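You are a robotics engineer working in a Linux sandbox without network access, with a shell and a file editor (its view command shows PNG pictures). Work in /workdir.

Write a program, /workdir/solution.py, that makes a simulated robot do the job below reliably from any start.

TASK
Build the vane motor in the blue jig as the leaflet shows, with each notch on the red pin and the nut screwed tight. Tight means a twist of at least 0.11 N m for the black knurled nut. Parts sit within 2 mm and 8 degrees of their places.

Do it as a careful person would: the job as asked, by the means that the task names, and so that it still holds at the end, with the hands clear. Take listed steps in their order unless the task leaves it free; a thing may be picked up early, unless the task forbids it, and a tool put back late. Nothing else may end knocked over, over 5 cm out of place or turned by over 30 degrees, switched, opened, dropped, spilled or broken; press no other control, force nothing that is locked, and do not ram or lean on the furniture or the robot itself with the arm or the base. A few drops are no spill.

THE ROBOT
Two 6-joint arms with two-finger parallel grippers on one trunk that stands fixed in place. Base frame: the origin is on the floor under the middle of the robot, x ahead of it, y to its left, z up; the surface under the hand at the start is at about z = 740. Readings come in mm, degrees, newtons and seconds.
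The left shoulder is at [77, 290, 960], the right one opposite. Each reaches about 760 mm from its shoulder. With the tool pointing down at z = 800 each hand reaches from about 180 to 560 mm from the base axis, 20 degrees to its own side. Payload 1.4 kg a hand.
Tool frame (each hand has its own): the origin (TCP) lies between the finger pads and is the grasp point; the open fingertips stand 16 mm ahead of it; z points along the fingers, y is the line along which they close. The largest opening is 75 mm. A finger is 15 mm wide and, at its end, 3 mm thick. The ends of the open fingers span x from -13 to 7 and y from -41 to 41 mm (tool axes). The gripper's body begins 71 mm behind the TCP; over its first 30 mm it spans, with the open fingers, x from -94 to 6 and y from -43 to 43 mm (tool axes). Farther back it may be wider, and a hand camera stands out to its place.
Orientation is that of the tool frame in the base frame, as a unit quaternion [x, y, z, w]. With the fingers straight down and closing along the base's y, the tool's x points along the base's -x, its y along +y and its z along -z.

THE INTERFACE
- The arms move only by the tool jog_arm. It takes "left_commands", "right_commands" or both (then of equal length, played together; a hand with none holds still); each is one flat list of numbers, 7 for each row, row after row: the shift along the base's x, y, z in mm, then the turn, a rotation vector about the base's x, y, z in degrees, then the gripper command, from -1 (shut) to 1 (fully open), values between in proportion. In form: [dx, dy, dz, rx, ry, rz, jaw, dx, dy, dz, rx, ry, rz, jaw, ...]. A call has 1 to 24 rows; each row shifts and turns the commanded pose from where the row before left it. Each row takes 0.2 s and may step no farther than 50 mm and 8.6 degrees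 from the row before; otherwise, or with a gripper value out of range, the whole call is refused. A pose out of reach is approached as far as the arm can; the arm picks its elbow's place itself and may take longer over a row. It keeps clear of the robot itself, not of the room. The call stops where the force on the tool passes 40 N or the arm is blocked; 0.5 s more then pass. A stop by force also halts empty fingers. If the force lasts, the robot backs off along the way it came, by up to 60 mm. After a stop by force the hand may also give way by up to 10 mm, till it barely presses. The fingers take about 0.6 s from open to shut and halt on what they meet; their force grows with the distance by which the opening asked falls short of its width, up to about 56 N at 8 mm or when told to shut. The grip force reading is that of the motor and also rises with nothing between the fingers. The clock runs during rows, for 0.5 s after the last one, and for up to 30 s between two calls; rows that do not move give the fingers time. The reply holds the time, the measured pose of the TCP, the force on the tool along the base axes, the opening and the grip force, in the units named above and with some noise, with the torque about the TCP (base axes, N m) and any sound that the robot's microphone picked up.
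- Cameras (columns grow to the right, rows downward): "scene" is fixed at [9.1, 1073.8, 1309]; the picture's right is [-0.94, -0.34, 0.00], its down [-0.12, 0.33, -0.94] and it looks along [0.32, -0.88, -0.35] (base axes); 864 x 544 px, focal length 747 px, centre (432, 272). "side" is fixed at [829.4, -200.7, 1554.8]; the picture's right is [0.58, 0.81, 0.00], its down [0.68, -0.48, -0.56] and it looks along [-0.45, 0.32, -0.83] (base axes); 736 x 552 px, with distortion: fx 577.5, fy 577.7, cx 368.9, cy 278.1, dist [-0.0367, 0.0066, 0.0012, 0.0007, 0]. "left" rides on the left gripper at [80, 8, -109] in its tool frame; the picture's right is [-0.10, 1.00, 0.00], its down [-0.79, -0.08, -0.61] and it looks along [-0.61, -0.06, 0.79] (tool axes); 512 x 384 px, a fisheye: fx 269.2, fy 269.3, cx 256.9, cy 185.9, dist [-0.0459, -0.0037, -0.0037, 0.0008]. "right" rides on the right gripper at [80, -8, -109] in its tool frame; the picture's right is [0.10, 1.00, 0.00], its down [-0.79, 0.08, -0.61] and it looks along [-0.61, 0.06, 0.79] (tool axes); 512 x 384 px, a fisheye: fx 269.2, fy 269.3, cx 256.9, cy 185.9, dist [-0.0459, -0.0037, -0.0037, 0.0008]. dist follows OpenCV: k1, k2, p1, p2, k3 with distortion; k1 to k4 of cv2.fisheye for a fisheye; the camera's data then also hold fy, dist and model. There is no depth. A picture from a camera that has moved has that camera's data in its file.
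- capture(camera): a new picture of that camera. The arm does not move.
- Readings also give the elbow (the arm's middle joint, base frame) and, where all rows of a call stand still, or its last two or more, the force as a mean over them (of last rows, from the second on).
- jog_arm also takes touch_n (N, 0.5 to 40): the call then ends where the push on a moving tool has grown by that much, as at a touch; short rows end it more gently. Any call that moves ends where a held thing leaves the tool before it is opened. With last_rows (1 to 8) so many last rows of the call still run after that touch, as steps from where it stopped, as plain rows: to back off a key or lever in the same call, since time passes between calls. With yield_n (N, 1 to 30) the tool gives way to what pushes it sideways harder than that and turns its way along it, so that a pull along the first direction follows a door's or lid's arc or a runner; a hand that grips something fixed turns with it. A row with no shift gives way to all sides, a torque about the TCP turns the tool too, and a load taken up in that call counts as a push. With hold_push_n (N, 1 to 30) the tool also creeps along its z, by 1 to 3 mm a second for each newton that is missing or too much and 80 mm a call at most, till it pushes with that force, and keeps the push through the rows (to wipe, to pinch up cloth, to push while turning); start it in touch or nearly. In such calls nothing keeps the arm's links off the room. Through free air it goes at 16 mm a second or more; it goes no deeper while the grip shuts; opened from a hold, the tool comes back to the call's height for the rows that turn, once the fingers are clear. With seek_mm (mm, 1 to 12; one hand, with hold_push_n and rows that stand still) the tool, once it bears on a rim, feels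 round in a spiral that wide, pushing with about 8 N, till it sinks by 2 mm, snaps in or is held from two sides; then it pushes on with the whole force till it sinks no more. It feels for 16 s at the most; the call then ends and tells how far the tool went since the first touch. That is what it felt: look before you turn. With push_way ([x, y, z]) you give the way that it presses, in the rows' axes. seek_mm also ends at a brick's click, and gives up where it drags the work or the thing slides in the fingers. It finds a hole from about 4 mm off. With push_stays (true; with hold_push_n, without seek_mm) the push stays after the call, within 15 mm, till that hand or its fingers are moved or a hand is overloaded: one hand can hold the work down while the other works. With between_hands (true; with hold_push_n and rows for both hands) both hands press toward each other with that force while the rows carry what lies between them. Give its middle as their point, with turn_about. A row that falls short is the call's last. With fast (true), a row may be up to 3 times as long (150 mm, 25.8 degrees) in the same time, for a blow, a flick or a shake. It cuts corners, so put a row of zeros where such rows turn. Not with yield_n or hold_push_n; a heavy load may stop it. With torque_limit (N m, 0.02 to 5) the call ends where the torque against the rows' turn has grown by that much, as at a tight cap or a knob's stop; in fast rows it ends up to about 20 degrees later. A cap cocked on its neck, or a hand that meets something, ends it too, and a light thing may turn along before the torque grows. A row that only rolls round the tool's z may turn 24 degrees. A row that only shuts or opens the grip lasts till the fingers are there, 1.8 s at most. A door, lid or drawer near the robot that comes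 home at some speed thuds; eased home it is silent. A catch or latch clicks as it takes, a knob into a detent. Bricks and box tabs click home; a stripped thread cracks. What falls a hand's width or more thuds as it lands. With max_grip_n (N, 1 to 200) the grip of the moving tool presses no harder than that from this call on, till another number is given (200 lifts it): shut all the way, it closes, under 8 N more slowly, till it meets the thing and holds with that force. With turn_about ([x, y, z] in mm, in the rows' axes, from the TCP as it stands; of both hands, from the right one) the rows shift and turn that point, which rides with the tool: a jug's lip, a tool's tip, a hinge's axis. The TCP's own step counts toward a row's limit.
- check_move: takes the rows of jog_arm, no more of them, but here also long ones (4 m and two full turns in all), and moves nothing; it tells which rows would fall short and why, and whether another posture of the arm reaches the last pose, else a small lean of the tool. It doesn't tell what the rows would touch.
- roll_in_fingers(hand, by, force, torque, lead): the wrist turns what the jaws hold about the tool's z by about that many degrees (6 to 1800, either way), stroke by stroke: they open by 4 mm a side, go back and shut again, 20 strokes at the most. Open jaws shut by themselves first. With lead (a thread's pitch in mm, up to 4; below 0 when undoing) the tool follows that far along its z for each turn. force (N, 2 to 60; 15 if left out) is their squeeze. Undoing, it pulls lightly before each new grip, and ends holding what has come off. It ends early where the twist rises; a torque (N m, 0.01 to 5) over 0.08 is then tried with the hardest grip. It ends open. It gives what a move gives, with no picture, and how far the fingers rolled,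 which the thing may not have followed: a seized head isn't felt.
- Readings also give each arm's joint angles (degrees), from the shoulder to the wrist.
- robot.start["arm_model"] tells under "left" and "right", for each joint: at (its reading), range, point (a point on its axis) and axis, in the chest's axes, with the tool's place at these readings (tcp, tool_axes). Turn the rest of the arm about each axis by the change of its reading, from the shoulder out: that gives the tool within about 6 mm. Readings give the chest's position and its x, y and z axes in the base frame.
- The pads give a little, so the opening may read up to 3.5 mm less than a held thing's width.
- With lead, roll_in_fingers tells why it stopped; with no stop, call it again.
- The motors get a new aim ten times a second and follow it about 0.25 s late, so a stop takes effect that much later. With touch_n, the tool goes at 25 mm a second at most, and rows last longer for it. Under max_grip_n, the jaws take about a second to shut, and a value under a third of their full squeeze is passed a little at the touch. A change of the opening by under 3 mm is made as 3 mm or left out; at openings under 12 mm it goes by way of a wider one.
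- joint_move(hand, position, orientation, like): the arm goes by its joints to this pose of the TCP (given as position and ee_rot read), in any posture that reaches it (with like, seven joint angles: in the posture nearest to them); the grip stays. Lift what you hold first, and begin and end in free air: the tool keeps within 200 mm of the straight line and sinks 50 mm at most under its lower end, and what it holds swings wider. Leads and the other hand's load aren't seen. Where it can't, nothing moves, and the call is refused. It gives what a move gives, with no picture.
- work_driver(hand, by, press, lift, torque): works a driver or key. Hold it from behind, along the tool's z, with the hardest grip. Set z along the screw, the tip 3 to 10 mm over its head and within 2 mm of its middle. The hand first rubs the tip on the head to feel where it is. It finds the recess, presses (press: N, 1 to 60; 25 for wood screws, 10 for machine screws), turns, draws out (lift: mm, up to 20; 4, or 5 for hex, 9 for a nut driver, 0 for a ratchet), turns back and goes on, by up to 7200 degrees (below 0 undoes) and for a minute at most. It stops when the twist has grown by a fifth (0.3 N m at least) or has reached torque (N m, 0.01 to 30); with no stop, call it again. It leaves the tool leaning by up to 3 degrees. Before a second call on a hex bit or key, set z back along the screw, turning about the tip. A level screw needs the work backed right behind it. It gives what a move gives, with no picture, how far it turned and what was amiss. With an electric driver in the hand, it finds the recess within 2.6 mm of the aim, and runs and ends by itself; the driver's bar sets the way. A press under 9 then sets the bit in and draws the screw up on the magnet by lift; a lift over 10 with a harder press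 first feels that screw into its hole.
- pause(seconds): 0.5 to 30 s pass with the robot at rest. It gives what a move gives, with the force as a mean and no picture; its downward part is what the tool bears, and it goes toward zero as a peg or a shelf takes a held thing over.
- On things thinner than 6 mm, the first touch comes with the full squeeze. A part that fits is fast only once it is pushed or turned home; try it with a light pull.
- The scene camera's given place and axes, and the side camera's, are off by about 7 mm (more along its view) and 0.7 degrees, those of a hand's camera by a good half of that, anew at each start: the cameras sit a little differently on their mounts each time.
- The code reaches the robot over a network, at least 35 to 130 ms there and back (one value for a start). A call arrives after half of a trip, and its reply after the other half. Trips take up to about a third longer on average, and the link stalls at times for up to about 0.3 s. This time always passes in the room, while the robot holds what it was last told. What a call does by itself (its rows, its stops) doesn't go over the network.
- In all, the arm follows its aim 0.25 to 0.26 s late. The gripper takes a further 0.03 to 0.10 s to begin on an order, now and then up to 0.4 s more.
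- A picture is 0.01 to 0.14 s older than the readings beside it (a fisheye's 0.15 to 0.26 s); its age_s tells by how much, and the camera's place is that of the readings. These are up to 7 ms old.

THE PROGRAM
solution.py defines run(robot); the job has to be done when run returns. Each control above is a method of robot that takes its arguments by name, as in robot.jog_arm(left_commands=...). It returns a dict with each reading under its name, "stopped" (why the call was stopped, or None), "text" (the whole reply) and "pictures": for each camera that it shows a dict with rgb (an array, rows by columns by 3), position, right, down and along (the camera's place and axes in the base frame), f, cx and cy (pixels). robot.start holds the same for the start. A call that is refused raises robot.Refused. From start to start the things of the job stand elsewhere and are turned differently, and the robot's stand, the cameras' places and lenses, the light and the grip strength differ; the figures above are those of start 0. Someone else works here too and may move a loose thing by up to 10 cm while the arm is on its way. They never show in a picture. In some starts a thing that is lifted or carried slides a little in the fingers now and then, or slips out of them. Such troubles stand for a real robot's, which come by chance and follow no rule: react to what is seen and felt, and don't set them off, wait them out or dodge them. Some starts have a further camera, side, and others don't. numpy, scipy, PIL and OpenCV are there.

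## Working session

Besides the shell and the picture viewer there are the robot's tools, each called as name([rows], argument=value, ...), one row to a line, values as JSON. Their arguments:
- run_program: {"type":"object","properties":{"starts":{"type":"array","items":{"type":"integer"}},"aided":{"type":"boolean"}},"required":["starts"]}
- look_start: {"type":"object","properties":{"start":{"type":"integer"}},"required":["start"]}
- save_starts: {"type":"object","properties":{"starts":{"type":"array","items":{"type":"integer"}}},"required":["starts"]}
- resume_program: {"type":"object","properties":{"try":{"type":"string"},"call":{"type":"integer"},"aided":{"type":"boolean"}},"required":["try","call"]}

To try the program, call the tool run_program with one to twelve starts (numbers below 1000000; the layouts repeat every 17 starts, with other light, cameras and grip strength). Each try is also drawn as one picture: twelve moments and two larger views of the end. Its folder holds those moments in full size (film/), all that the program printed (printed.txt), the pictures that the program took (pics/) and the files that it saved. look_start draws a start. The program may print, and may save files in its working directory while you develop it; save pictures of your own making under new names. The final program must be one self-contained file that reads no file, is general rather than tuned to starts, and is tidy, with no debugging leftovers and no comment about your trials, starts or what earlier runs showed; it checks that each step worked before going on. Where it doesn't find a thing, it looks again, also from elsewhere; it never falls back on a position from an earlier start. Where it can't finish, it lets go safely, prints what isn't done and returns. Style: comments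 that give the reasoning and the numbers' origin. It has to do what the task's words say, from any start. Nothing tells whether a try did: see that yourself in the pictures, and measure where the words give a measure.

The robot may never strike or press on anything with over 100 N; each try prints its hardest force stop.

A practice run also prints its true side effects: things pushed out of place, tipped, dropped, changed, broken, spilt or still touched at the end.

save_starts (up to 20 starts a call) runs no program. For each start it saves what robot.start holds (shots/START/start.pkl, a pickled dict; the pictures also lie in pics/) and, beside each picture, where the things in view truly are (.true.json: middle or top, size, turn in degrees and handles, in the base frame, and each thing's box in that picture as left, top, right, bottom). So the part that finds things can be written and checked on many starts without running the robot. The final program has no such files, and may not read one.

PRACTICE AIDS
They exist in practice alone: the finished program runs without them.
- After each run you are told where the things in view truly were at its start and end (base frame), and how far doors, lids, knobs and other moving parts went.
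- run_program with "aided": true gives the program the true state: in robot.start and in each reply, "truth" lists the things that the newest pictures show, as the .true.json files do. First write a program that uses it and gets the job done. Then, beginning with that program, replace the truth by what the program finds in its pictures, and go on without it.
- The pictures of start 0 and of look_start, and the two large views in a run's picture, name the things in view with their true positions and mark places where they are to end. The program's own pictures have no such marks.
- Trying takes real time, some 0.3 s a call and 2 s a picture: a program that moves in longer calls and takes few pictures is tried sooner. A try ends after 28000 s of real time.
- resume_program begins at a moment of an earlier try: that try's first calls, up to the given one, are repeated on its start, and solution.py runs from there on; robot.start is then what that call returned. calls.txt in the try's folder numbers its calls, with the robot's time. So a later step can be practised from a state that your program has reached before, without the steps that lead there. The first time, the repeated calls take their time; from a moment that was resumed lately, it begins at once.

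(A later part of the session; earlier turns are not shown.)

```bash
cd /workdir && cat src/c_arm.py
```

```text
# ---------------------------------------------------------------- the arms

JOINTS = [0, 1, 3, 4, 5, 6]  # of the seven that the robot lists, one is fixed
SHOULDER, ELBOW, WRIST = 1, 2, [3, 4, 5]
# How far friction lets each joint trail its aim, measured by small steps; each arm refines it.
TRAIL = np.radians([0.25, 0.75, 0.6, 0.45, 0.5, 0.35])
# A pulse of one row moves a wrist joint once it passes the trail, then by 1 / 2.3 of the rest.
PULSE_GAIN = 2.3
STIFFNESS = np.array([80, 80, 80, 40, 10, 10]) * 1000.0  # N mm per radian, from the force readings
SAFE = TABLE + 100  # the tallest thing, the finished motor, stands 88 mm high
# The robot lets no corner of the fingers, the gripper or the camera come nearer
# than x = 160 under z = 860, where its own beam is, nor within 70 mm of the
# axis of the arm's own shoulder (found with check_move).
BEAM_X, BEAM_Z, MAST = 160 + 6, 860 + 8, 70 + 25
# An arm's unknown errors, in this order, and how large each tends to be.
OFFSET, SAG, BASE, EYE = slice(0, 6), slice(6, 12), slice(12, 15), slice(15, 21)
ERROR_SIZES = np.r_[np.radians([2.5] * 6), np.radians([0.01, 0.3, 0.3, 0.6, 0.6, 0.01]) / 100,
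                    [8, 5, 5], spread(4, 0.4)]


def hand_corners(opening):
    """The corners of fingers, body and camera in the tool frame, as columns; the four of the tips come first."""
    fingers = [(x, opening / 2 + y, z) for x, y, z in (
        (7, 4, 16), (-6, 4, 16), (7, 18, -35), (-60, 18, -35), (10, 27, -50), (-98, 27, -50))]
    fixed = [(-96, 43, -88), (104, 18, -118), (95, 18, -97)]
    return np.array([[x, side * y, z, 1] for x, y, z in fingers + fixed for side in (1, -1)]).T


class Kinematics:
    """Where one arm's tool is for given joint readings, as the motors have it and in truth."""

    def __init__(self, start, hand):
        self.hand, self.side = hand, 1 if hand == 'left' else -1
        model, camera = start['arm_model'][hand], start['pictures'][hand]
        chest = pose(start['chest position'], squared(start['chest axes']))
        self.zero = np.radians(model['at'])[JOINTS]
        self.limits = np.radians(model['range'])[JOINTS].T
        self.pivots = carry(chest, model['point'])[JOINTS]
        axes = np.array(model['axis'])[JOINTS] @ chest[:3, :3].T
        self.axes = axes / np.linalg.norm(axes, axis=1)[:, None]
        self.home = chest @ pose(model['tcp'], squared(model['tool_axes']))
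        self.mount = inverse(self.home) @ pose(
            camera['position'], squared([camera['right'], camera['down'], camera['along']]))
        self.errors = np.zeros(len(ERROR_SIZES))
        self.bend = 29  # the least for the elbow: a straighter arm creeps, and reads forces that are not there
        self.span = 75  # the opening that its moves leave room for

    def chain(self, joints):
        """The tool's pose by the model, and its twist for a unit turn of each joint."""
        turns, pivots = rotation(self.axes * (joints - self.zero)[..., None]), self.pivots[..., None]
        links = pose((pivots - turns @ pivots)[..., 0], turns)
        frames = np.stack(list(itertools.accumulate(np.moveaxis(links, -3, 0), np.matmul)), -3)
        tool = frames[..., -1, :, :] @ self.home
        axes = frames[..., :3, :3] @ self.axes[..., None]
        arms = (frames[..., :3, :3] @ pivots)[..., 0] + frames[..., :3, 3] - tool[..., None, :3, 3]
        return tool, np.concatenate([skew(arms) @ axes, axes], -2)[..., 0].swapaxes(-1, -2)

    def solve(self, frame, joints):
        """Joint angles for a pose, starting from the given ones, and whether they reach it."""
        weight = np.array([1, 1, 1, 200, 200, 200])
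        for _ in range(16):
            tool, slopes = self.chain(joints)
            error, slopes = (gap(tool, frame) * weight)[..., None], slopes.swapaxes(-1, -2) * weight
            size = np.linalg.norm(error, axis=-2, keepdims=True)
            if size.max() < 0.02:
                break
            normal = slopes @ slopes.swapaxes(-1, -2) + np.eye(6) * np.minimum(100, 5 * size)
            step = np.linalg.solve(normal, slopes @ error)[..., 0]
            step *= 0.6 / np.maximum(0.6, np.abs(step).max(-1, keepdims=True))
            joints = np.clip(joints + step, *self.limits)
        return joints, size[..., 0, 0] < 0.02

    def levers(self, joints):
        """The lever of the hand's weight about each joint; the weight sits 100 mm behind the TCP."""
        tool, slopes = self.chain(joints)
        return -(slopes[..., :3, :] + 100 * skew(tool[..., :3, 2]) @ slopes[..., 3:, :])[..., 2, :]

    def true_joints(self, joints):
        joints = joints + self.errors[OFFSET]
        return joints + self.errors[SAG] * self.levers(joints)

    def truly(self, joints):
        return pose(self.errors[BASE]) @ self.chain(self.true_joints(joints))[0]

    def eye(self):
        """The camera in the tool frame."""
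        return moved(self.mount, self.errors[EYE])

    def joints_for(self, frames, span=None):
        """The readings at which the tool is truly at these poses, and the degrees left to any limit.

        Those are -inf where a pose is out of reach.
        """
        way = frames[..., :2, 3] - self.pivots[0, :2]
        azimuth = np.degrees(np.arctan2(way[..., 1], way[..., 0]))
        roll = wrapped(heading(frames) - azimuth)
        guess = np.stack(np.broadcast_arrays(-self.side * azimuth, 40, 75, 60, 90, self.side * roll), -1)
        joints, reached = self.solve(pose(-self.errors[BASE]) @ frames, np.radians(guess))
        joints = joints - self.errors[SAG] * self.levers(joints) - self.errors[OFFSET]
        low = np.maximum(self.limits[0], np.radians([-180, -180, self.bend, -180, 0, -180]))
        room = np.degrees(np.minimum(joints - low, self.limits[1] - joints).min(-1))
        x, y, z, _ = np.moveaxis(self.chain(joints)[0] @ hand_corners(span or self.span), -2, 0)
        clear = (((x > BEAM_X) | (z > BEAM_Z)) & (np.hypot(x - self.pivots[0, 0], y - self.pivots[0, 1]) > MAST)).all(-1)
        return joints, np.where(reached & clear, room, -np.inf)

    def hidden(self, frames, thing):
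        """The share of a thing's top that the beam's edge (x = 157, z = 850 in pictures) hides from the camera."""
        x, _, z = np.moveaxis((frames @ self.mount)[..., :3, 3], -1, 0)
        middle, radius = carry(thing.frame, UP * thing.shape.high[2]), thing.shape.radius + 5
        return ramp(157 + (157 - x) * (850 - middle[2]) / np.maximum(z - 850, 1), middle[0] - radius, middle[0] + radius)

    def reaching(self, frame):
        """The readings for a pose; if it is too far the wrist leans in, if too near the hand moves out."""
        joints, room = self.joints_for(frame)
        if room > 1:
            return joints
        way = np.r_[frame[:2, 3] - self.pivots[0, :2], 0]
        axis = np.cross(way, UP) / np.linalg.norm(way)
        changes = [change for size in np.r_[0.5:6:0.5, 6:45:3] for change in (
            np.r_[0, 0, 0, np.radians(size) * axis], [2 * size, 0, 0, 0, 0, 0],
            np.r_[0, 0, 0, np.radians(size) * UP], np.r_[0, 0, 0, np.radians(-size) * UP])]
        joints, room = self.joints_for(moved(frame, np.array(changes)))
        if room.max() <= 1:
            raise Trouble(f'the {self.hand} arm cannot reach {frame[:3, 3].round()}')
        return joints[np.argmax(room > 1)]

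    def straight(self, start, goal):
        """Joint waypoints, 20 mm apart, of the straight way between two poses."""
        twist = gap(start, goal)
        count = int(np.linalg.norm(twist[:3]) / 20) + 1
        return [self.reaching(moved(start, twist * (k + 1) / count)) for k in range(count)]


class Arm(Kinematics):
    """Moves one arm. Every move is laid out in joint angles, because friction acts joint by joint."""

    def __init__(self, robot, hand):
        super().__init__(robot.start, hand)
        self.robot, self.rows = robot, []
        self.aim, self.jaw, self.load = self.zero.copy(), 1.0, 0.0
        self.bias, self.trail = np.zeros(6), TRAIL.copy()  # bias: against unmodelled weight
        self.breakaway = TRAIL[WRIST]
        self.adrift = False  # after a stop, until the robot's command is known again
        self.refused = []    # joint aims that the robot would not go to
        self.note(robot.start)

    def note(self, reply):
        """Keeps the readings of a reply: the angles, good to 0.06 degrees, refined by the pose."""
        self.reply = reply
        listed = np.radians(reply[self.hand + '_joint angles'])[JOINTS]
        read = pose(reply[self.hand + '_position'], Rotation.from_quat(reply[self.hand + '_ee_rot']).as_matrix())
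        tool, slopes = self.chain(listed)
        weight = np.radians(0.06) / spread(0.15, 0.06)
        error, slopes = gap(tool, read) * weight, slopes * weight[:, None]
        self.joints = listed + np.linalg.solve(slopes.T @ slopes + np.eye(6), slopes.T @ error)
        self.opening = reply[self.hand + '_grip_width']

    def tool(self):
        return self.truly(self.joints)

    def slopes_at(self, point):
        """The twist of a point of the tool for a unit turn of each joint."""
        tool, slopes = self.chain(self.true_joints(self.joints))
        return lever(tool[:3, :3] @ point) @ slopes

    def resting(self, joints):
        """The aims that hold the joints there, midway in their friction, with the load in the hand."""
        return joints + self.bias + self.load * self.chain(joints)[1][..., 2, :] / STIFFNESS

    def queue(self, aims):
        """Adds rows that take the command through these joint aims; a step over the limits is split."""
        for aim in np.clip(aims, *self.limits):
            whole = gap(self.chain(self.aim)[0], self.chain(aim)[0])
            count = int(max(np.linalg.norm(whole[:3]) / 48, np.degrees(np.linalg.norm(whole[3:])) / 8.3)) + 1
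            frames = self.chain(np.linspace(self.aim, aim, count + 1))[0]
            self.rows += [[*step[:3], *np.degrees(step[3:]), self.jaw]
                          for step in gap(frames[:-1], frames[1:]).round(9)]
            self.aim = aim

    def order(self, control, **arguments):
        """Calls one of the robot's controls; returns why it fell short, if it did."""
        try:
            self.note(control(**arguments))
            why = self.reply['stopped'] or 'out of reach' * ('out of reach' in self.reply['text'])
        except self.robot.Refused as refusal:
            why = str(refusal)
        if why:
            if 'torque' not in why: print('!! STOP call', LOG.base + len(LOG.log), why[:70], [line[:150] for line in self.reply['text'].split('\n') if 'out of reach' in line])  # DEBUG
            self.refused += [self.aim] * (why == 'out of reach')
            self.aim, self.adrift = self.joints.copy(), True
        return why

    def play(self, **options):
        """Sends the queued rows. A stop is trouble, except that under a torque limit it is returned."""
        rows, self.rows, why = self.rows, [], ''
        while rows and not why:
            commands = {self.hand + '_commands': np.ravel(rows[:24]).tolist()}
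            rows, why = rows[24:], self.order(self.robot.jog_arm, **commands, **options)
        if why and 'torque_limit' in options:
            return why
        if self.adrift:
            self.regain()
        if why:
            raise (Lost if 'left the tool' in why else Trouble)(f'the {self.hand} arm fell short: {why}')
        return ''

    def regain(self):
        """After a stop the robot's command is unknown; a joint move to the present pose sets it anew."""
        self.aim, self.adrift = self.joints.copy(), False
        self.order(self.robot.joint_move, hand=self.hand, position=self.reply[self.hand + '_position'],
                   orientation=self.reply[self.hand + '_ee_rot'], like=self.reply[self.hand + '_joint angles'])

    def glide(self, path, speed):
        """Queues a ride through joint aims at up to speed (mm/s; 4 mm count as a degree of the tool).

        It always ends at 30 mm/s, so that the joints always trail alike when they stop.
        """
        path = np.array([self.aim, *path])
        twists = (self.chain((path[1:] + path[:-1]) / 2)[1] @ np.diff(path, axis=0)[..., None])[..., 0]
        lengths = np.maximum(np.linalg.norm(twists[:, :3], axis=1), 4 * np.degrees(np.linalg.norm(twists[:, 3:], axis=1)))
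        marks = np.r_[0, np.cumsum(lengths + 1e-3)]
        for count in itertools.count(1):
            row = np.arange(count)
            pace = np.minimum(np.minimum(12 + 10 * row, 6 + 7 * row[::-1]), 0.2 * speed)
            if pace.sum() >= marks[-1]:
                break
        at = np.cumsum(pace) / pace.sum() * marks[-1]
        self.queue(np.stack([np.interp(at, marks, column) for column in path.T], 1))

    def follow(self, path, speed=160, free=True, **options):
        """Goes through joint waypoints, each aim leading by what its joint trails.

        free: nothing is touched, so a joint that was running at the end shows by its miss
        how far off its lead is.
        """
        path = np.array([self.joints, *path])
        steps = np.diff(path, axis=0)
        lead = self.trail * np.tanh(3 * steps / self.trail)
        self.queue([self.resting(path[0]) + lead[0]])
        self.glide(self.resting(path[1:]) + lead, speed)
        self.queue([self.aim] * 2)
        stop = self.play(**options)
        if free and np.linalg.norm(gap(self.truly(path[-1]), self.tool())[:3]) > 12:  # far more than friction explains
            print('!! adrift', LOG.base + len(LOG.log), report(gap(self.truly(path[-1]), self.tool())), np.degrees(self.joints).round())  # DEBUG
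            return self.regain()
        miss = np.clip(path[-1] - self.joints, -0.01, 0.01) * (free & (np.abs(steps[-1]) > 1.2 * self.trail))
        self.bias += 0.2 * miss
        self.trail = np.clip(self.trail + 0.2 * miss * np.sign(steps[-1]), 0.5 * TRAIL, 2 * TRAIL)
        if np.abs(self.bias).max() > np.radians(1):  # more than weight explains: the command is not where it is reckoned
            print('!! bias', LOG.base + len(LOG.log), np.degrees(self.bias).round(1))  # DEBUG
            self.bias = np.zeros(6)
            self.regain()
        LOG.notes.append(('follow', len(LOG.log), steps[-1], path[-1] - self.joints, self.bias.copy(), self.trail.copy(), free, self.load))  # DEBUG
        return stop

    def line(self, goal, speed=80, free=True):
        """Moves the tool straight to a pose."""
        self.follow(self.straight(self.tool(), goal), speed, free)

    def drop_in(self, goal):
        """Comes down onto a pose anew from 10 mm above: a short, direct move would end in a jump."""
        for rise in (10, 0):
            self.follow([self.reaching(raised(goal, rise))], 60)

    def touch_down(self, goal):
        """Goes down to a pose and beyond, and tells whether something stopped the tool.

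        A free move ends at most 4 mm high. The last aim, 14 mm beyond, presses with 6 N.
        """
        for depth in (8, 14):
            self.line(raised(goal, -depth), 30, False)
            if self.tool()[2, 3] > goal[2, 3] - depth + 4.5:
                return True
        return False

    def travel(self, goal, hang=0.0):
        """Goes up to the safe height, across by the joints and down. hang: of a load, under the tips."""
        level = SAFE + 18 + hang
        start = self.tool()
        if apart(start, goal) < 20 and np.linalg.norm(gap(start, goal)[3:]) < 0.15:
            return self.line(goal, 120)
        over = raised(goal, max(0, level - goal[2, 3]))
        path = self.straight(start, raised(start, max(0, level - start[2, 3])))
        for joints in np.linspace(path[-1], self.reaching(over), 9)[1:]:
            between = self.truly(joints)
            path.append(self.reaching(raised(between, max(0, level - between[2, 3]))))
        self.follow(path + self.straight(over, goal) * int(over[2, 3] > goal[2, 3]))

    def peck(self, goal, point, depth, lift):
        """Brings a point of the tool down onto its goal, aiming depth (mm) beyond it.

        Friction makes a slow push end in a jump of millimetres, but a short pulse moves a
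        wrist joint by tenths. So the wrist aims the point (after a lift, if it rests on something)
        and then the shoulder alone comes down. Each millimetre of depth presses with 0.4 N.
        """
        slopes, used = self.slopes_at(point), [SHOULDER, *WRIST]
        error = gap(self.tool() @ pose(point), goal @ pose(point))
        step, start = np.zeros(6), self.joints
        step[used] = np.linalg.solve(slopes[[0, 1, 2, 5]][:, used], error[[0, 1, 2, 5]])
        taps = np.clip(step[WRIST], -0.025, 0.025)
        down = np.eye(6)[SHOULDER] * -np.sign(slopes[2, SHOULDER])
        high = self.resting(start) - lift * down * (self.trail + np.radians(0.8))
        self.queue([high] * (2 if lift else 1))
        high[WRIST] += taps
        pulse = high.copy()
        pulse[WRIST] += self.breakaway * np.tanh(taps / 0.0007) + (PULSE_GAIN - 1) * taps
        low = high.copy()
        low[SHOULDER] = (self.resting(start) + step + down * (self.trail + depth / abs(slopes[2, SHOULDER])))[SHOULDER]
        self.queue([pulse, high, (high + low) / 2, low, low, low])
        self.play()
        # What a tap fell short by shows how much of the pulse went into breaking away.
        short = (taps - (self.joints - start)[WRIST]) * np.sign(taps) * (np.abs(taps) > 0.001)
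        self.breakaway = np.clip(self.breakaway + np.clip(0.7 * short, -0.003, 0.003), 0.002, 0.03)
        LOG.notes.append(('peck', len(LOG.log), step, self.joints - start, self.breakaway.copy()))  # DEBUG

    def set_jaw(self, opening):
        """Sets the opening for the next rows; the 75 mm span the command's range in proportion."""
        self.jaw = opening / 37.5 - 1

    def grip(self, opening):
        """Queues taking the strain off the joints, so that nothing jumps, and then moving the fingers."""
        self.queue([self.resting(self.joints)])
        self.set_jaw(opening)
        self.queue([self.aim] * 2)

    def capture(self):
        return Picture(self, self.robot.capture(camera=self.hand)['pictures'][self.hand])

    def look(self):
        """A picture taken at rest. A stretched arm creeps on for a while, and its pictures lag by degrees."""
        picture = self.capture()
        for _ in range(4 if np.degrees(self.joints[ELBOW]) < 50 else 0):
            if self.order(self.robot.pause, seconds=0.5):
                self.regain()
            earlier, picture = picture, self.capture()
            if (drift := picture.drift(earlier)) > 0.3: print('   drift', round(drift, 1), round(np.degrees(self.joints[ELBOW])))  # DEBUG
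            if picture.drift(earlier) < 0.5:
                break
        return picture
```

```bash
cd /workdir && cat src/d_bench.py src/e_plan.py
```

```text
# ---------------------------------------------------------------- finding things, and calibrating on the jig

CELL = 1.5  # of the maps of the bench
GRID = np.stack(np.meshgrid(np.arange(100, 760, CELL), np.arange(-440, 440, CELL), [0.0],
                            indexing='ij'), -1)[:, :, 0]
ON_BENCH = spread([6, 6, 2.5], [0.6, 0.6, 6])  # doubt about a thing that stands on the bench


def ring(inner, outer, length=0, yaw=0):
    """A kernel that averages over a ring, or with a length over a band round a line."""
    line = np.arange(-int((outer + length / 2) / CELL), int((outer + length / 2) / CELL) + 1) * CELL
    place = (line[:, None] + 1j * line) * np.exp(-1j * np.radians(yaw))
    distance = np.hypot(np.maximum(np.abs(place.real) - length / 2, 0), place.imag)
    kernel = (distance >= inner) & (distance <= outer)
    return np.float32(kernel / kernel.sum()), np.angle(place)


class Map:
    """A picture laid onto the level plane at some height over the bench.

    Colours are logarithms relative to the green bench's, so light and colour cast drop out.
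    """

    def __init__(self, picture, height):
        pixels = picture.project(GRID + UP * (TABLE + height))
        self.rgb = sample(picture.rgb, pixels)
        # What lies far off or at a slant is too coarse to count much.
        far = np.linalg.norm(GRID + UP * TABLE - picture.camera[:3, 3], axis=2)
        self.weight = sample(picture.free, pixels) * np.float32(np.minimum(300 / far, 1) ** 4)
        colour = np.log(self.rgb + 8)
        near = self.weight > 0.5 * self.weight.max()
        if near.any():
            green = 2 * colour[..., 1] - colour[..., 0] - colour[..., 2]
            colour -= np.median(colour[near & (green >= np.percentile(green[near], 75))], axis=0)
        self.light = colour.mean(2)
        self.warm = colour[..., 0] - colour[..., 2]
        self.red = np.float32(self.rgb[..., 0] > 1.45 * self.rgb[..., 1])
        self.white = (self.light > 0.45) * (1 - self.red)
        self.bare = np.float32((self.light < 0.45) & (np.abs(self.warm) < 0.2))
        self.edges = edge_field(self.rgb, 0.8)

    def mean(self, layer, *band):
        kernel = ring(*band)[0]
        seen = self.weight > 0
        return (cv2.filter2D(layer * seen, -1, kernel)
                / np.maximum(cv2.filter2D(np.float32(seen), -1, kernel), 0.6))

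    def circle(self, radius):
        """Near 1 at the middle of a circular edge of this radius."""
        kernel, angle = ring(radius - CELL / 2, radius + CELL / 2)
        edges = self.edges * (self.weight > 0)[..., None]
        return -(cv2.filter2D(edges[..., 0], -1, np.float32(kernel * np.cos(2 * angle)))
                 - cv2.filter2D(edges[..., 1], -1, np.float32(kernel * np.sin(2 * angle))))


# For each shape: the height of its top face, and how much each place of a map looks like it.
# The holder is a white bar with a little red on it. The rotor's slots are edges that
# run across a circle of 14 mm, and so count below zero.
LOOKS = {
    JIG: (15, lambda m: ramp(m.mean(m.warm, 50, 75) - m.mean(m.warm, 0, 40), 0.1, 1.5)),
    HOLDER: (15, lambda m: np.max([m.mean(m.white + m.red, 0, 20, 105, yaw) - m.mean(m.white, 34, 44, 105, yaw)
                                   for yaw in range(0, 180, 12)], axis=0)
             * np.interp(m.mean(m.red, 0, 62), [0, 0.006, 0.15, 0.3], [0, 1, 1, 0])),
    LOWER_PLATE: (10, lambda m: m.circle(29) * ramp(m.mean(m.warm, 17, 26), 0.1, 0.4)),
    BEARING: (8, lambda m: m.circle(14) * ramp(m.mean(m.warm, 8.5, 11.5) - m.mean(m.warm, 17, 22), 0, 0.2)
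              * ramp(m.mean(m.warm, 17, 25), 0.6, 0.3)),
    CYLINDER: (24, lambda m: (m.circle(29) + cv2.dilate(m.circle(22.4), np.ones((3, 3)))) / 2
               * ramp(m.mean(np.abs(m.warm), 17, 27), 0.5, 0.2)),
    ROTOR: (49.5, lambda m: (m.circle(19.7) - m.circle(14)) * ramp(np.abs(m.mean(m.warm, 8, 18)), 0.6, 0.3)),
    FALLEN: (22, lambda m: 1.5 * m.mean(np.linalg.norm(m.edges, axis=2), 0, 22)
             * ramp(np.abs(m.mean(m.warm, 0, 15)), 0.6, 0.3)),
    VANE: (23, lambda m: ramp(m.mean(m.red, 0, 4), 0.1, 0.5) * ramp(m.mean(m.red, 25, 35), 0.3, 0.1)),
    NUT: (16, lambda m: m.circle(13.4) * ramp(m.mean(m.light, 0, 12), 0.1, -0.4)),
    LYING: (14, lambda m: ramp(m.mean(m.light, 22, 30) - m.mean(m.light, 0, 9), 0, 1.5)),
}
LOOKS[UPPER_PLATE] = LOOKS[LOWER_PLATE]


def candidates(shape, pictures, count, taken=()):
    """The places that look most like the shape in all the pictures together."""
    height, likeness = LOOKS[shape]
    score = weight = 0
    for picture in pictures:
        view = Map(picture, height)
        like = likeness(view)
        if shape.radius < 45:  # the leaflet's drawings of parts have no bench round them
            like = like * ramp(view.mean(view.bare, 32, 48), 0.15, 0.4)
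        # The widening lets pictures agree that are a few millimetres at odds.
        score = score + cv2.dilate(np.float32(like), np.ones((3, 3))) * view.weight
        weight = weight + view.weight
    score = cv2.GaussianBlur(score / (weight + 0.3), (0, 0), 1.2)
    for thing in taken:
        if thing.frame[2, 3] < TABLE + 7:
            score[thing.shape.covers(carry(inverse(thing.frame), GRID))] = 0
    places = []
    while len(places) < count and score.max() > 0.1:
        place = GRID.reshape(-1, 3)[score.argmax()]
        places.append((score.max(), upright(*place[:2], TABLE)))
        score[np.linalg.norm(GRID - place, axis=2) < min(1.6 * shape.radius, 70)] = 0
    return places


class Calibration:
    """Works out both arms' errors, and the jig's place, from pictures of the jig and the fingers."""

    def __init__(self, arms):
        self.arms, self.jig, self.sightings = arms, None, []

    def add(self, picture, fit, of_jig):
        seen = inverse(picture.camera) @ fit.frame
        # Neighbouring samples err alike, hence 1.5 pixels where each is good to a fifth.
        noise = 1.5 ** 2 * np.linalg.inv(fit.information + np.diag(1 / spread(50, 20) ** 2))
        self.sightings.append((picture.arm, picture.joints, seen, noise, of_jig))
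        for _ in range(2 if len(self.sightings) > 12 else 4):
            self.improve()
        picture.locate()

    def improve(self):
        """One Gauss-Newton step for the errors of both arms and the jig's x, y and yaw."""
        size = len(ERROR_SIZES)
        prior = 1 / np.r_[ERROR_SIZES, ERROR_SIZES, 100, 100, 1] ** 2
        normal = np.diag(prior)
        pull = -prior * np.r_[self.arms[0].errors, self.arms[1].errors, 0, 0, 0]
        for arm, joints, seen, noise, of_jig in self.sightings:
            tool = arm.truly(joints)
            camera = tool @ arm.eye()
            thing = camera @ seen
            slopes = np.zeros((6, len(prior)))
            own = slopes[:, size * self.arms.index(arm):]
            own[:, EYE] = lever(thing[:3, 3] - camera[:3, 3]) @ np.kron(np.eye(2), tool[:3, :3])
            if of_jig:
                turns = lever(thing[:3, 3] - tool[:3, 3]) @ arm.chain(arm.true_joints(joints))[1]
                own[:, OFFSET], own[:, SAG], own[:3, BASE] = turns, turns * arm.levers(joints), np.eye(3)
                slopes[[0, 1, 5], [-3, -2, -1]] = -1
                noise = noise + np.radians(0.15) ** 2 * turns @ turns.T  # the joints' play
            error = gap(thing, self.jig if of_jig else tool)
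            weight = np.linalg.inv(noise + np.diag(spread(0.25, 0.1) ** 2))
            normal += slopes.T @ weight @ slopes
            pull += slopes.T @ weight @ error
        step = np.linalg.solve(normal, pull)
        for arm, change in zip(self.arms, (step[:size], step[size:-3])):
            arm.errors = arm.errors + change
        if self.jig is not None:
            self.jig = moved(self.jig, np.r_[step[-3:-1], 0, 0, 0, step[-1]])

    def views_of_jig(self, arm):
        return sum(seer is arm and of_jig for seer, *_, of_jig in self.sightings)

    def see_fingers(self, picture):
        """The open fingers' outline tells where the camera sits on the hand."""
        picture.locate()
        guesses = [picture.tool @ pose((x, y, 0)) for x in (-3, 0, 3) for y in (-3, 0, 3)]
        fit = best_fit(picture.fingers, guesses, picture, spread(4, 0.5), reach=6)
        if fit.support > 0.6:
            self.add(picture, fit, False)

    def find_jig(self, picture):
        """Looks for the jig anywhere in a picture. It has a support over 0.8, its drawing on the leaflet 0.5."""
        picture.locate()
        for _, place in candidates(JIG, [picture], 2):
            found = search(JIG, place, picture, 15, 2.5, range(0, 180, 5))[:2]
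            fit = best_fit(JIG, [frame @ upright(0, 0, 0, yaw) for frame in found for yaw in (0, 180)],
                           picture, spread(15, 3), reach=6)
            pin = picture.colours(carry(fit.frame, [[*RED_PIN, z] for z in range(30, 62, 4)]))
            if fit.count > 200 and fit.support > 0.7 and (pin[:, 0] > 1.15 * pin[:, 1]).mean() > 0.6:
                return upright(*fit.frame[:2, 3], TABLE, yaw_of(fit.frame))
        return None

    def see_jig(self, picture):
        """Fits the jig near its known place; an arm's first picture may have it 50 mm off."""
        picture.locate()
        if picture.shows(carry(self.jig, JIG.points)).mean() > 0.5:
            span, yaws = (14, (0,)) if self.views_of_jig(picture.arm) else (50, (-5, 0, 5))
            fit = best_fit(JIG, search(JIG, self.jig, picture, span, 2.5, yaws)[:2], picture, spread(15, 3), reach=6)
            print('   cal', picture.arm.hand, fit.count, round(fit.support, 2), report(gap(self.jig, fit.frame)))  # DEBUG
            if fit.count > 200 and fit.support > 0.6:
                self.add(picture, fit, True)


# ---------------------------------------------------------------- planning the grips

class Part:
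    """How a shape is held.

    width: across the fingers. tips: how far the fingertips stay over its foot. top: where the
    gripped wall ends. period: the turn after which it is the same again (0 if it is round).
    weight: in N, from its size and its metal. yaw: of the first grip.
    """

    def __init__(self, width, tips, top, period, weight, yaw=0):
        self.width, self.tips, self.top, self.period, self.weight, self.yaw = width, tips, top, period, weight, yaw
        self.wide, self.ajar = min(75, width + max(14, tips / 1.5)), width + 8  # the openings to take it and to let go
        self.span = self.wide if yaw else 75
        self.small = 20 < width < 30 and top < 30  # too small for its size in a picture to tell its distance


PARTS = {BEARING: Part(28, 3.5, 8, 0, 0.3), CYLINDER: Part(58, 12, 24, 360, 2), VANE: Part(4, 17, 23, 180, 0),
         ROTOR: Part(39.4, 35, 49.5, 90, 2.2), FALLEN: Part(39.4, 11, 39.4, 360, 2.2),
         NUT: Part(26.8, 7, 16, 0, 0.4), LYING: Part(26.8, 6, 26.8, 360, 0.4), UPTURNED[NUT]: Part(26.8, 2.5, 10, 0, 0.4)}
PARTS |= {shape: part for plate in PLATES for shape, part in (
    (plate, Part(58, 3, 10, 360, 2)), (ON_RIM[plate], Part(58, 22, 58, 360, 2)), (UPTURNED[plate], Part(58, 3, 10, 0, 2)))}
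# Where the hand has no room across a fallen rotor, it fetches it by the body's end faces, over the shaft.
ENDWISE = Part(23.3, 30, 39.4, 360, 2.2, 90)
LEANS = (-24, -16, -8, 0, 8, 16, 24, 30, 36)  # beyond these the camera comes down among the parts
FALLEN_LEANS = (-36, -33, -30, -20, 0, 12, 24, 36)  # a swing that rights a thing has to begin far back
YAW_STEP = 6


class Seat:
    """Where a thing is to go, with some heights over that place.

    clear: its foot passes over all that is near. gate: it meets the first close fit.
    loose: it may be let go. aim: the hand makes for this; 4 mm too deep press it down with 2 N.
    play: how far it can be off at the gate, along its x and y.
    """

    def __init__(self, frame, clear=0.0, gate=0.0, loose=1.5, aim=-4.0, play=(0.6, 0.6)):
        self.frame, self.clear, self.gate, self.loose, self.aim, self.play = frame, clear, gate, loose, aim, play

    def at(self, frame):
        return Seat(frame, self.clear, self.gate, self.loose, self.aim, self.play)


class Way:
    """One move of a thing: one of its grips, and the seat, turned the way that the thing arrives."""

    def __init__(self, thing, grips, grip, seat, cost=0.0, taking=0.0):
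        self.thing, self.grips, self.grip, self.seat = thing, grips, grip, seat
        self.cost, self.taking = cost, taking  # of the whole move, and of taking the thing
        self.arm, self.hold = grips.kinds[grip[0]][0], grips.holds[grip]  # hold: the tool in the thing's frame


class Grips:
    """All the ways to hold one shape: a row for each arm and lean, a column for each yaw."""

    def __init__(self, arms, shape, part=None):
        self.shape, self.part, self.fallen = shape, part or PARTS[shape], isinstance(shape, Fallen)
        self.step = 180 if shape is VANE or shape.on_side else YAW_STEP
        # A round thing touches each finger along one upright line. A leaning finger reaches
        # lowest with its front corner, so that line is brought nearer to it. A flat vane can
        # be held by either corner, which keeps the fingers away from the rotor's shaft, and
        # so can the rotor's flat faces, which keeps them away from the robot's beam.
        flat = (3, -3, 6, -5) if shape is VANE else (1, 8, -7) if part is ENDWISE else ()
        self.kinds = [(arm, lean, across) for arm in arms for lean in (FALLEN_LEANS if self.fallen else LEANS)
                      for across in flat or (1 + lean / 12,)]
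        self.holds = np.array([[self.hold(yaw, lean, across) for yaw in range(self.part.yaw, 360, self.step)]
                               for _, lean, across in self.kinds])

    def hold(self, yaw, lean, across):
        """across: where the thing's axis crosses the fingertips' edge, along the tool's x."""
        axes = tool_axes(yaw, lean)
        x, y, z = axes @ [across, 0, 16]
        return pose([-x, -y, self.part.tips - (z if self.shape is VANE else (TIPS @ axes[2]).min())], axes)

    def costs(self, frame, rises, opening, obstacles):
        """How awkward each grip is with the thing there and at these heights over it; inf if it can't be."""
        foot = raised(frame, rises[0])
        far = np.linalg.norm(obstacles[:, :2] - foot[:2, 3], axis=1)
        above = obstacles[:, 2] - foot[2, 3] - self.part.tips + 6 * (self.shape is VANE)
        # Near the tips the fingers are slim; the hand spreads out only higher up.
        near = (above > 0.1) & (far < np.minimum(opening / 2 + 35 + 3 * above, 200))
        near = np.r_[obstacles[far < 200 if self.fallen else near], [[0, 0, 0]]]
        table = []
        for (arm, lean, across), holds in zip(self.kinds, self.holds):
            joints, room = arm.joints_for(np.array([raised(frame, rise) @ holds for rise in rises]), self.part.span)
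            elbow = np.degrees(joints[..., ELBOW])  # the straighter, the more the arm creeps and jumps
            cost = (ramp(elbow, 55, 35) + 2 * ramp(elbow, 35, 20) + ramp(room, 10, 3)).max(0)
            cost += abs(lean - 1) / 20 + 1.5 * ramp(lean, -8, -24) + 0.4 * (abs(across) > 4)
            cost += 6 * sum((np.abs(joints - aim).max(-1) < 0.25).any(0) for aim in arm.refused)
            for rise in (0, SAFE - frame[2, 3]):
                cost += 6 * arm.hidden(raised(frame, rise) @ holds, Thing(self.shape, frame))
            cost[room.min(0) < 3] = np.inf
            cost[(foot @ holds @ hand_corners(opening)[:, 4:])[:, 2].min(1) < TABLE + 6] = np.inf  # all but the tips
            for k in np.flatnonzero(np.isfinite(cost)):
                points = carry(inverse(foot @ holds[k]), near)
                clear = min(Fingers(width).clearance(points) for width in (opening, self.part.width))
                x, y, z = points.T
                in_sight = (x > 30) & (np.abs(y) < 20) & (16 - z > 1.56 * (x - 15))  # between camera and tips
                cost[k] += 3 * ramp(clear, 6, 1.5) + 4 * ramp(in_sight.sum(), 20, 80) if clear > 1.5 else np.inf
            table.append(cost)
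        return np.array(table)

    def taking(self, frame, obstacles, balked=()):
        """The costs of taking the thing; the fingers should not come down where they have failed before."""
        local = carry(inverse(frame), obstacles)
        covered = (self.shape.covers(local, -1) & (local[:, 2] > self.shape.high[2] + 3)).any()
        low = frame[2, 3] < TABLE + 10
        lowest = -self.part.tips * (low and self.part.small)  # the fingers feel for the bench beside it
        again = sum(np.abs(wrapped(heading(frame @ self.holds) - yaw, 180)) < 30 for yaw in balked)
        return self.costs(frame, (lowest, 20), self.part.wide, obstacles) + 10 * covered * low + 4 * again

    def putting(self, seat, obstacles):
        costs = self.costs(seat.frame, (max(1.5, seat.loose - 2.5), seat.clear + 6), self.part.ajar, obstacles)
        if self.shape in UPTURNED.values():  # the fingers stay level, and the second swing begins with the same grip
            costs[:, 1:] = np.inf
            if costs.min() < np.inf:
                costs += self.taking(seat.frame @ inverse(self.shape.swung), obstacles)
        return costs

    def longest_turn(self, frame, rises, opening, obstacles):
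        """The grip from which the hand can turn farthest clockwise round the thing, and how far."""
        easy = self.costs(frame, rises, opening, obstacles) < 2.5
        easy &= np.array([lean >= 0 for _, lean, _ in self.kinds])[:, None]
        runs = np.array([[np.argmin(np.roll(row[::-1], k + 1)) for k in range(len(row))] for row in easy])
        return np.unravel_index(runs.argmax(), runs.shape), (runs.max() - 1) * self.step

    def turns(self):
        """The shifts of the columns that leave the thing as it is."""
        return range(0, 360 // self.step, max(1, self.part.period // self.step))

    def best_way(self, thing, seat, taking, putting, turns):
        """The cheapest way by two tables of costs, with the seat turned by one of the given shifts."""
        total = np.array([taking + np.roll(putting, -turn, 1) for turn in turns])
        turn, kind, yaw = np.unravel_index(total.argmin(), total.shape)
        seat = seat.at(seat.frame @ upright(0, 0, 0, turns[turn] * self.step))
        return Way(thing, self, (kind, yaw), seat, total.min(), taking[kind, yaw])

    def onward(self, stopping, putting):
        """For each turn of a thing at a stop, the cost of the cheapest way on from there."""
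        putting = np.min([np.roll(putting, -turn, 1) for turn in self.turns()], axis=0)
        return [(np.roll(stopping, -turn, 1) + putting).min() for turn in range(360 // self.step)]

    def by_way_of(self, thing, stop, taking, stopping, onward):
        """The first leg of the cheapest way that sets the thing down at a stop and takes it anew.

        The second move counts as much as a cost of 3.
        """
        ways = [self.best_way(thing, stop, taking, stopping, [turn]) for turn in range(len(onward))]
        for way, cost in zip(ways, onward):
            way.cost += cost + 3
        return min(ways, key=lambda way: way.cost)
```

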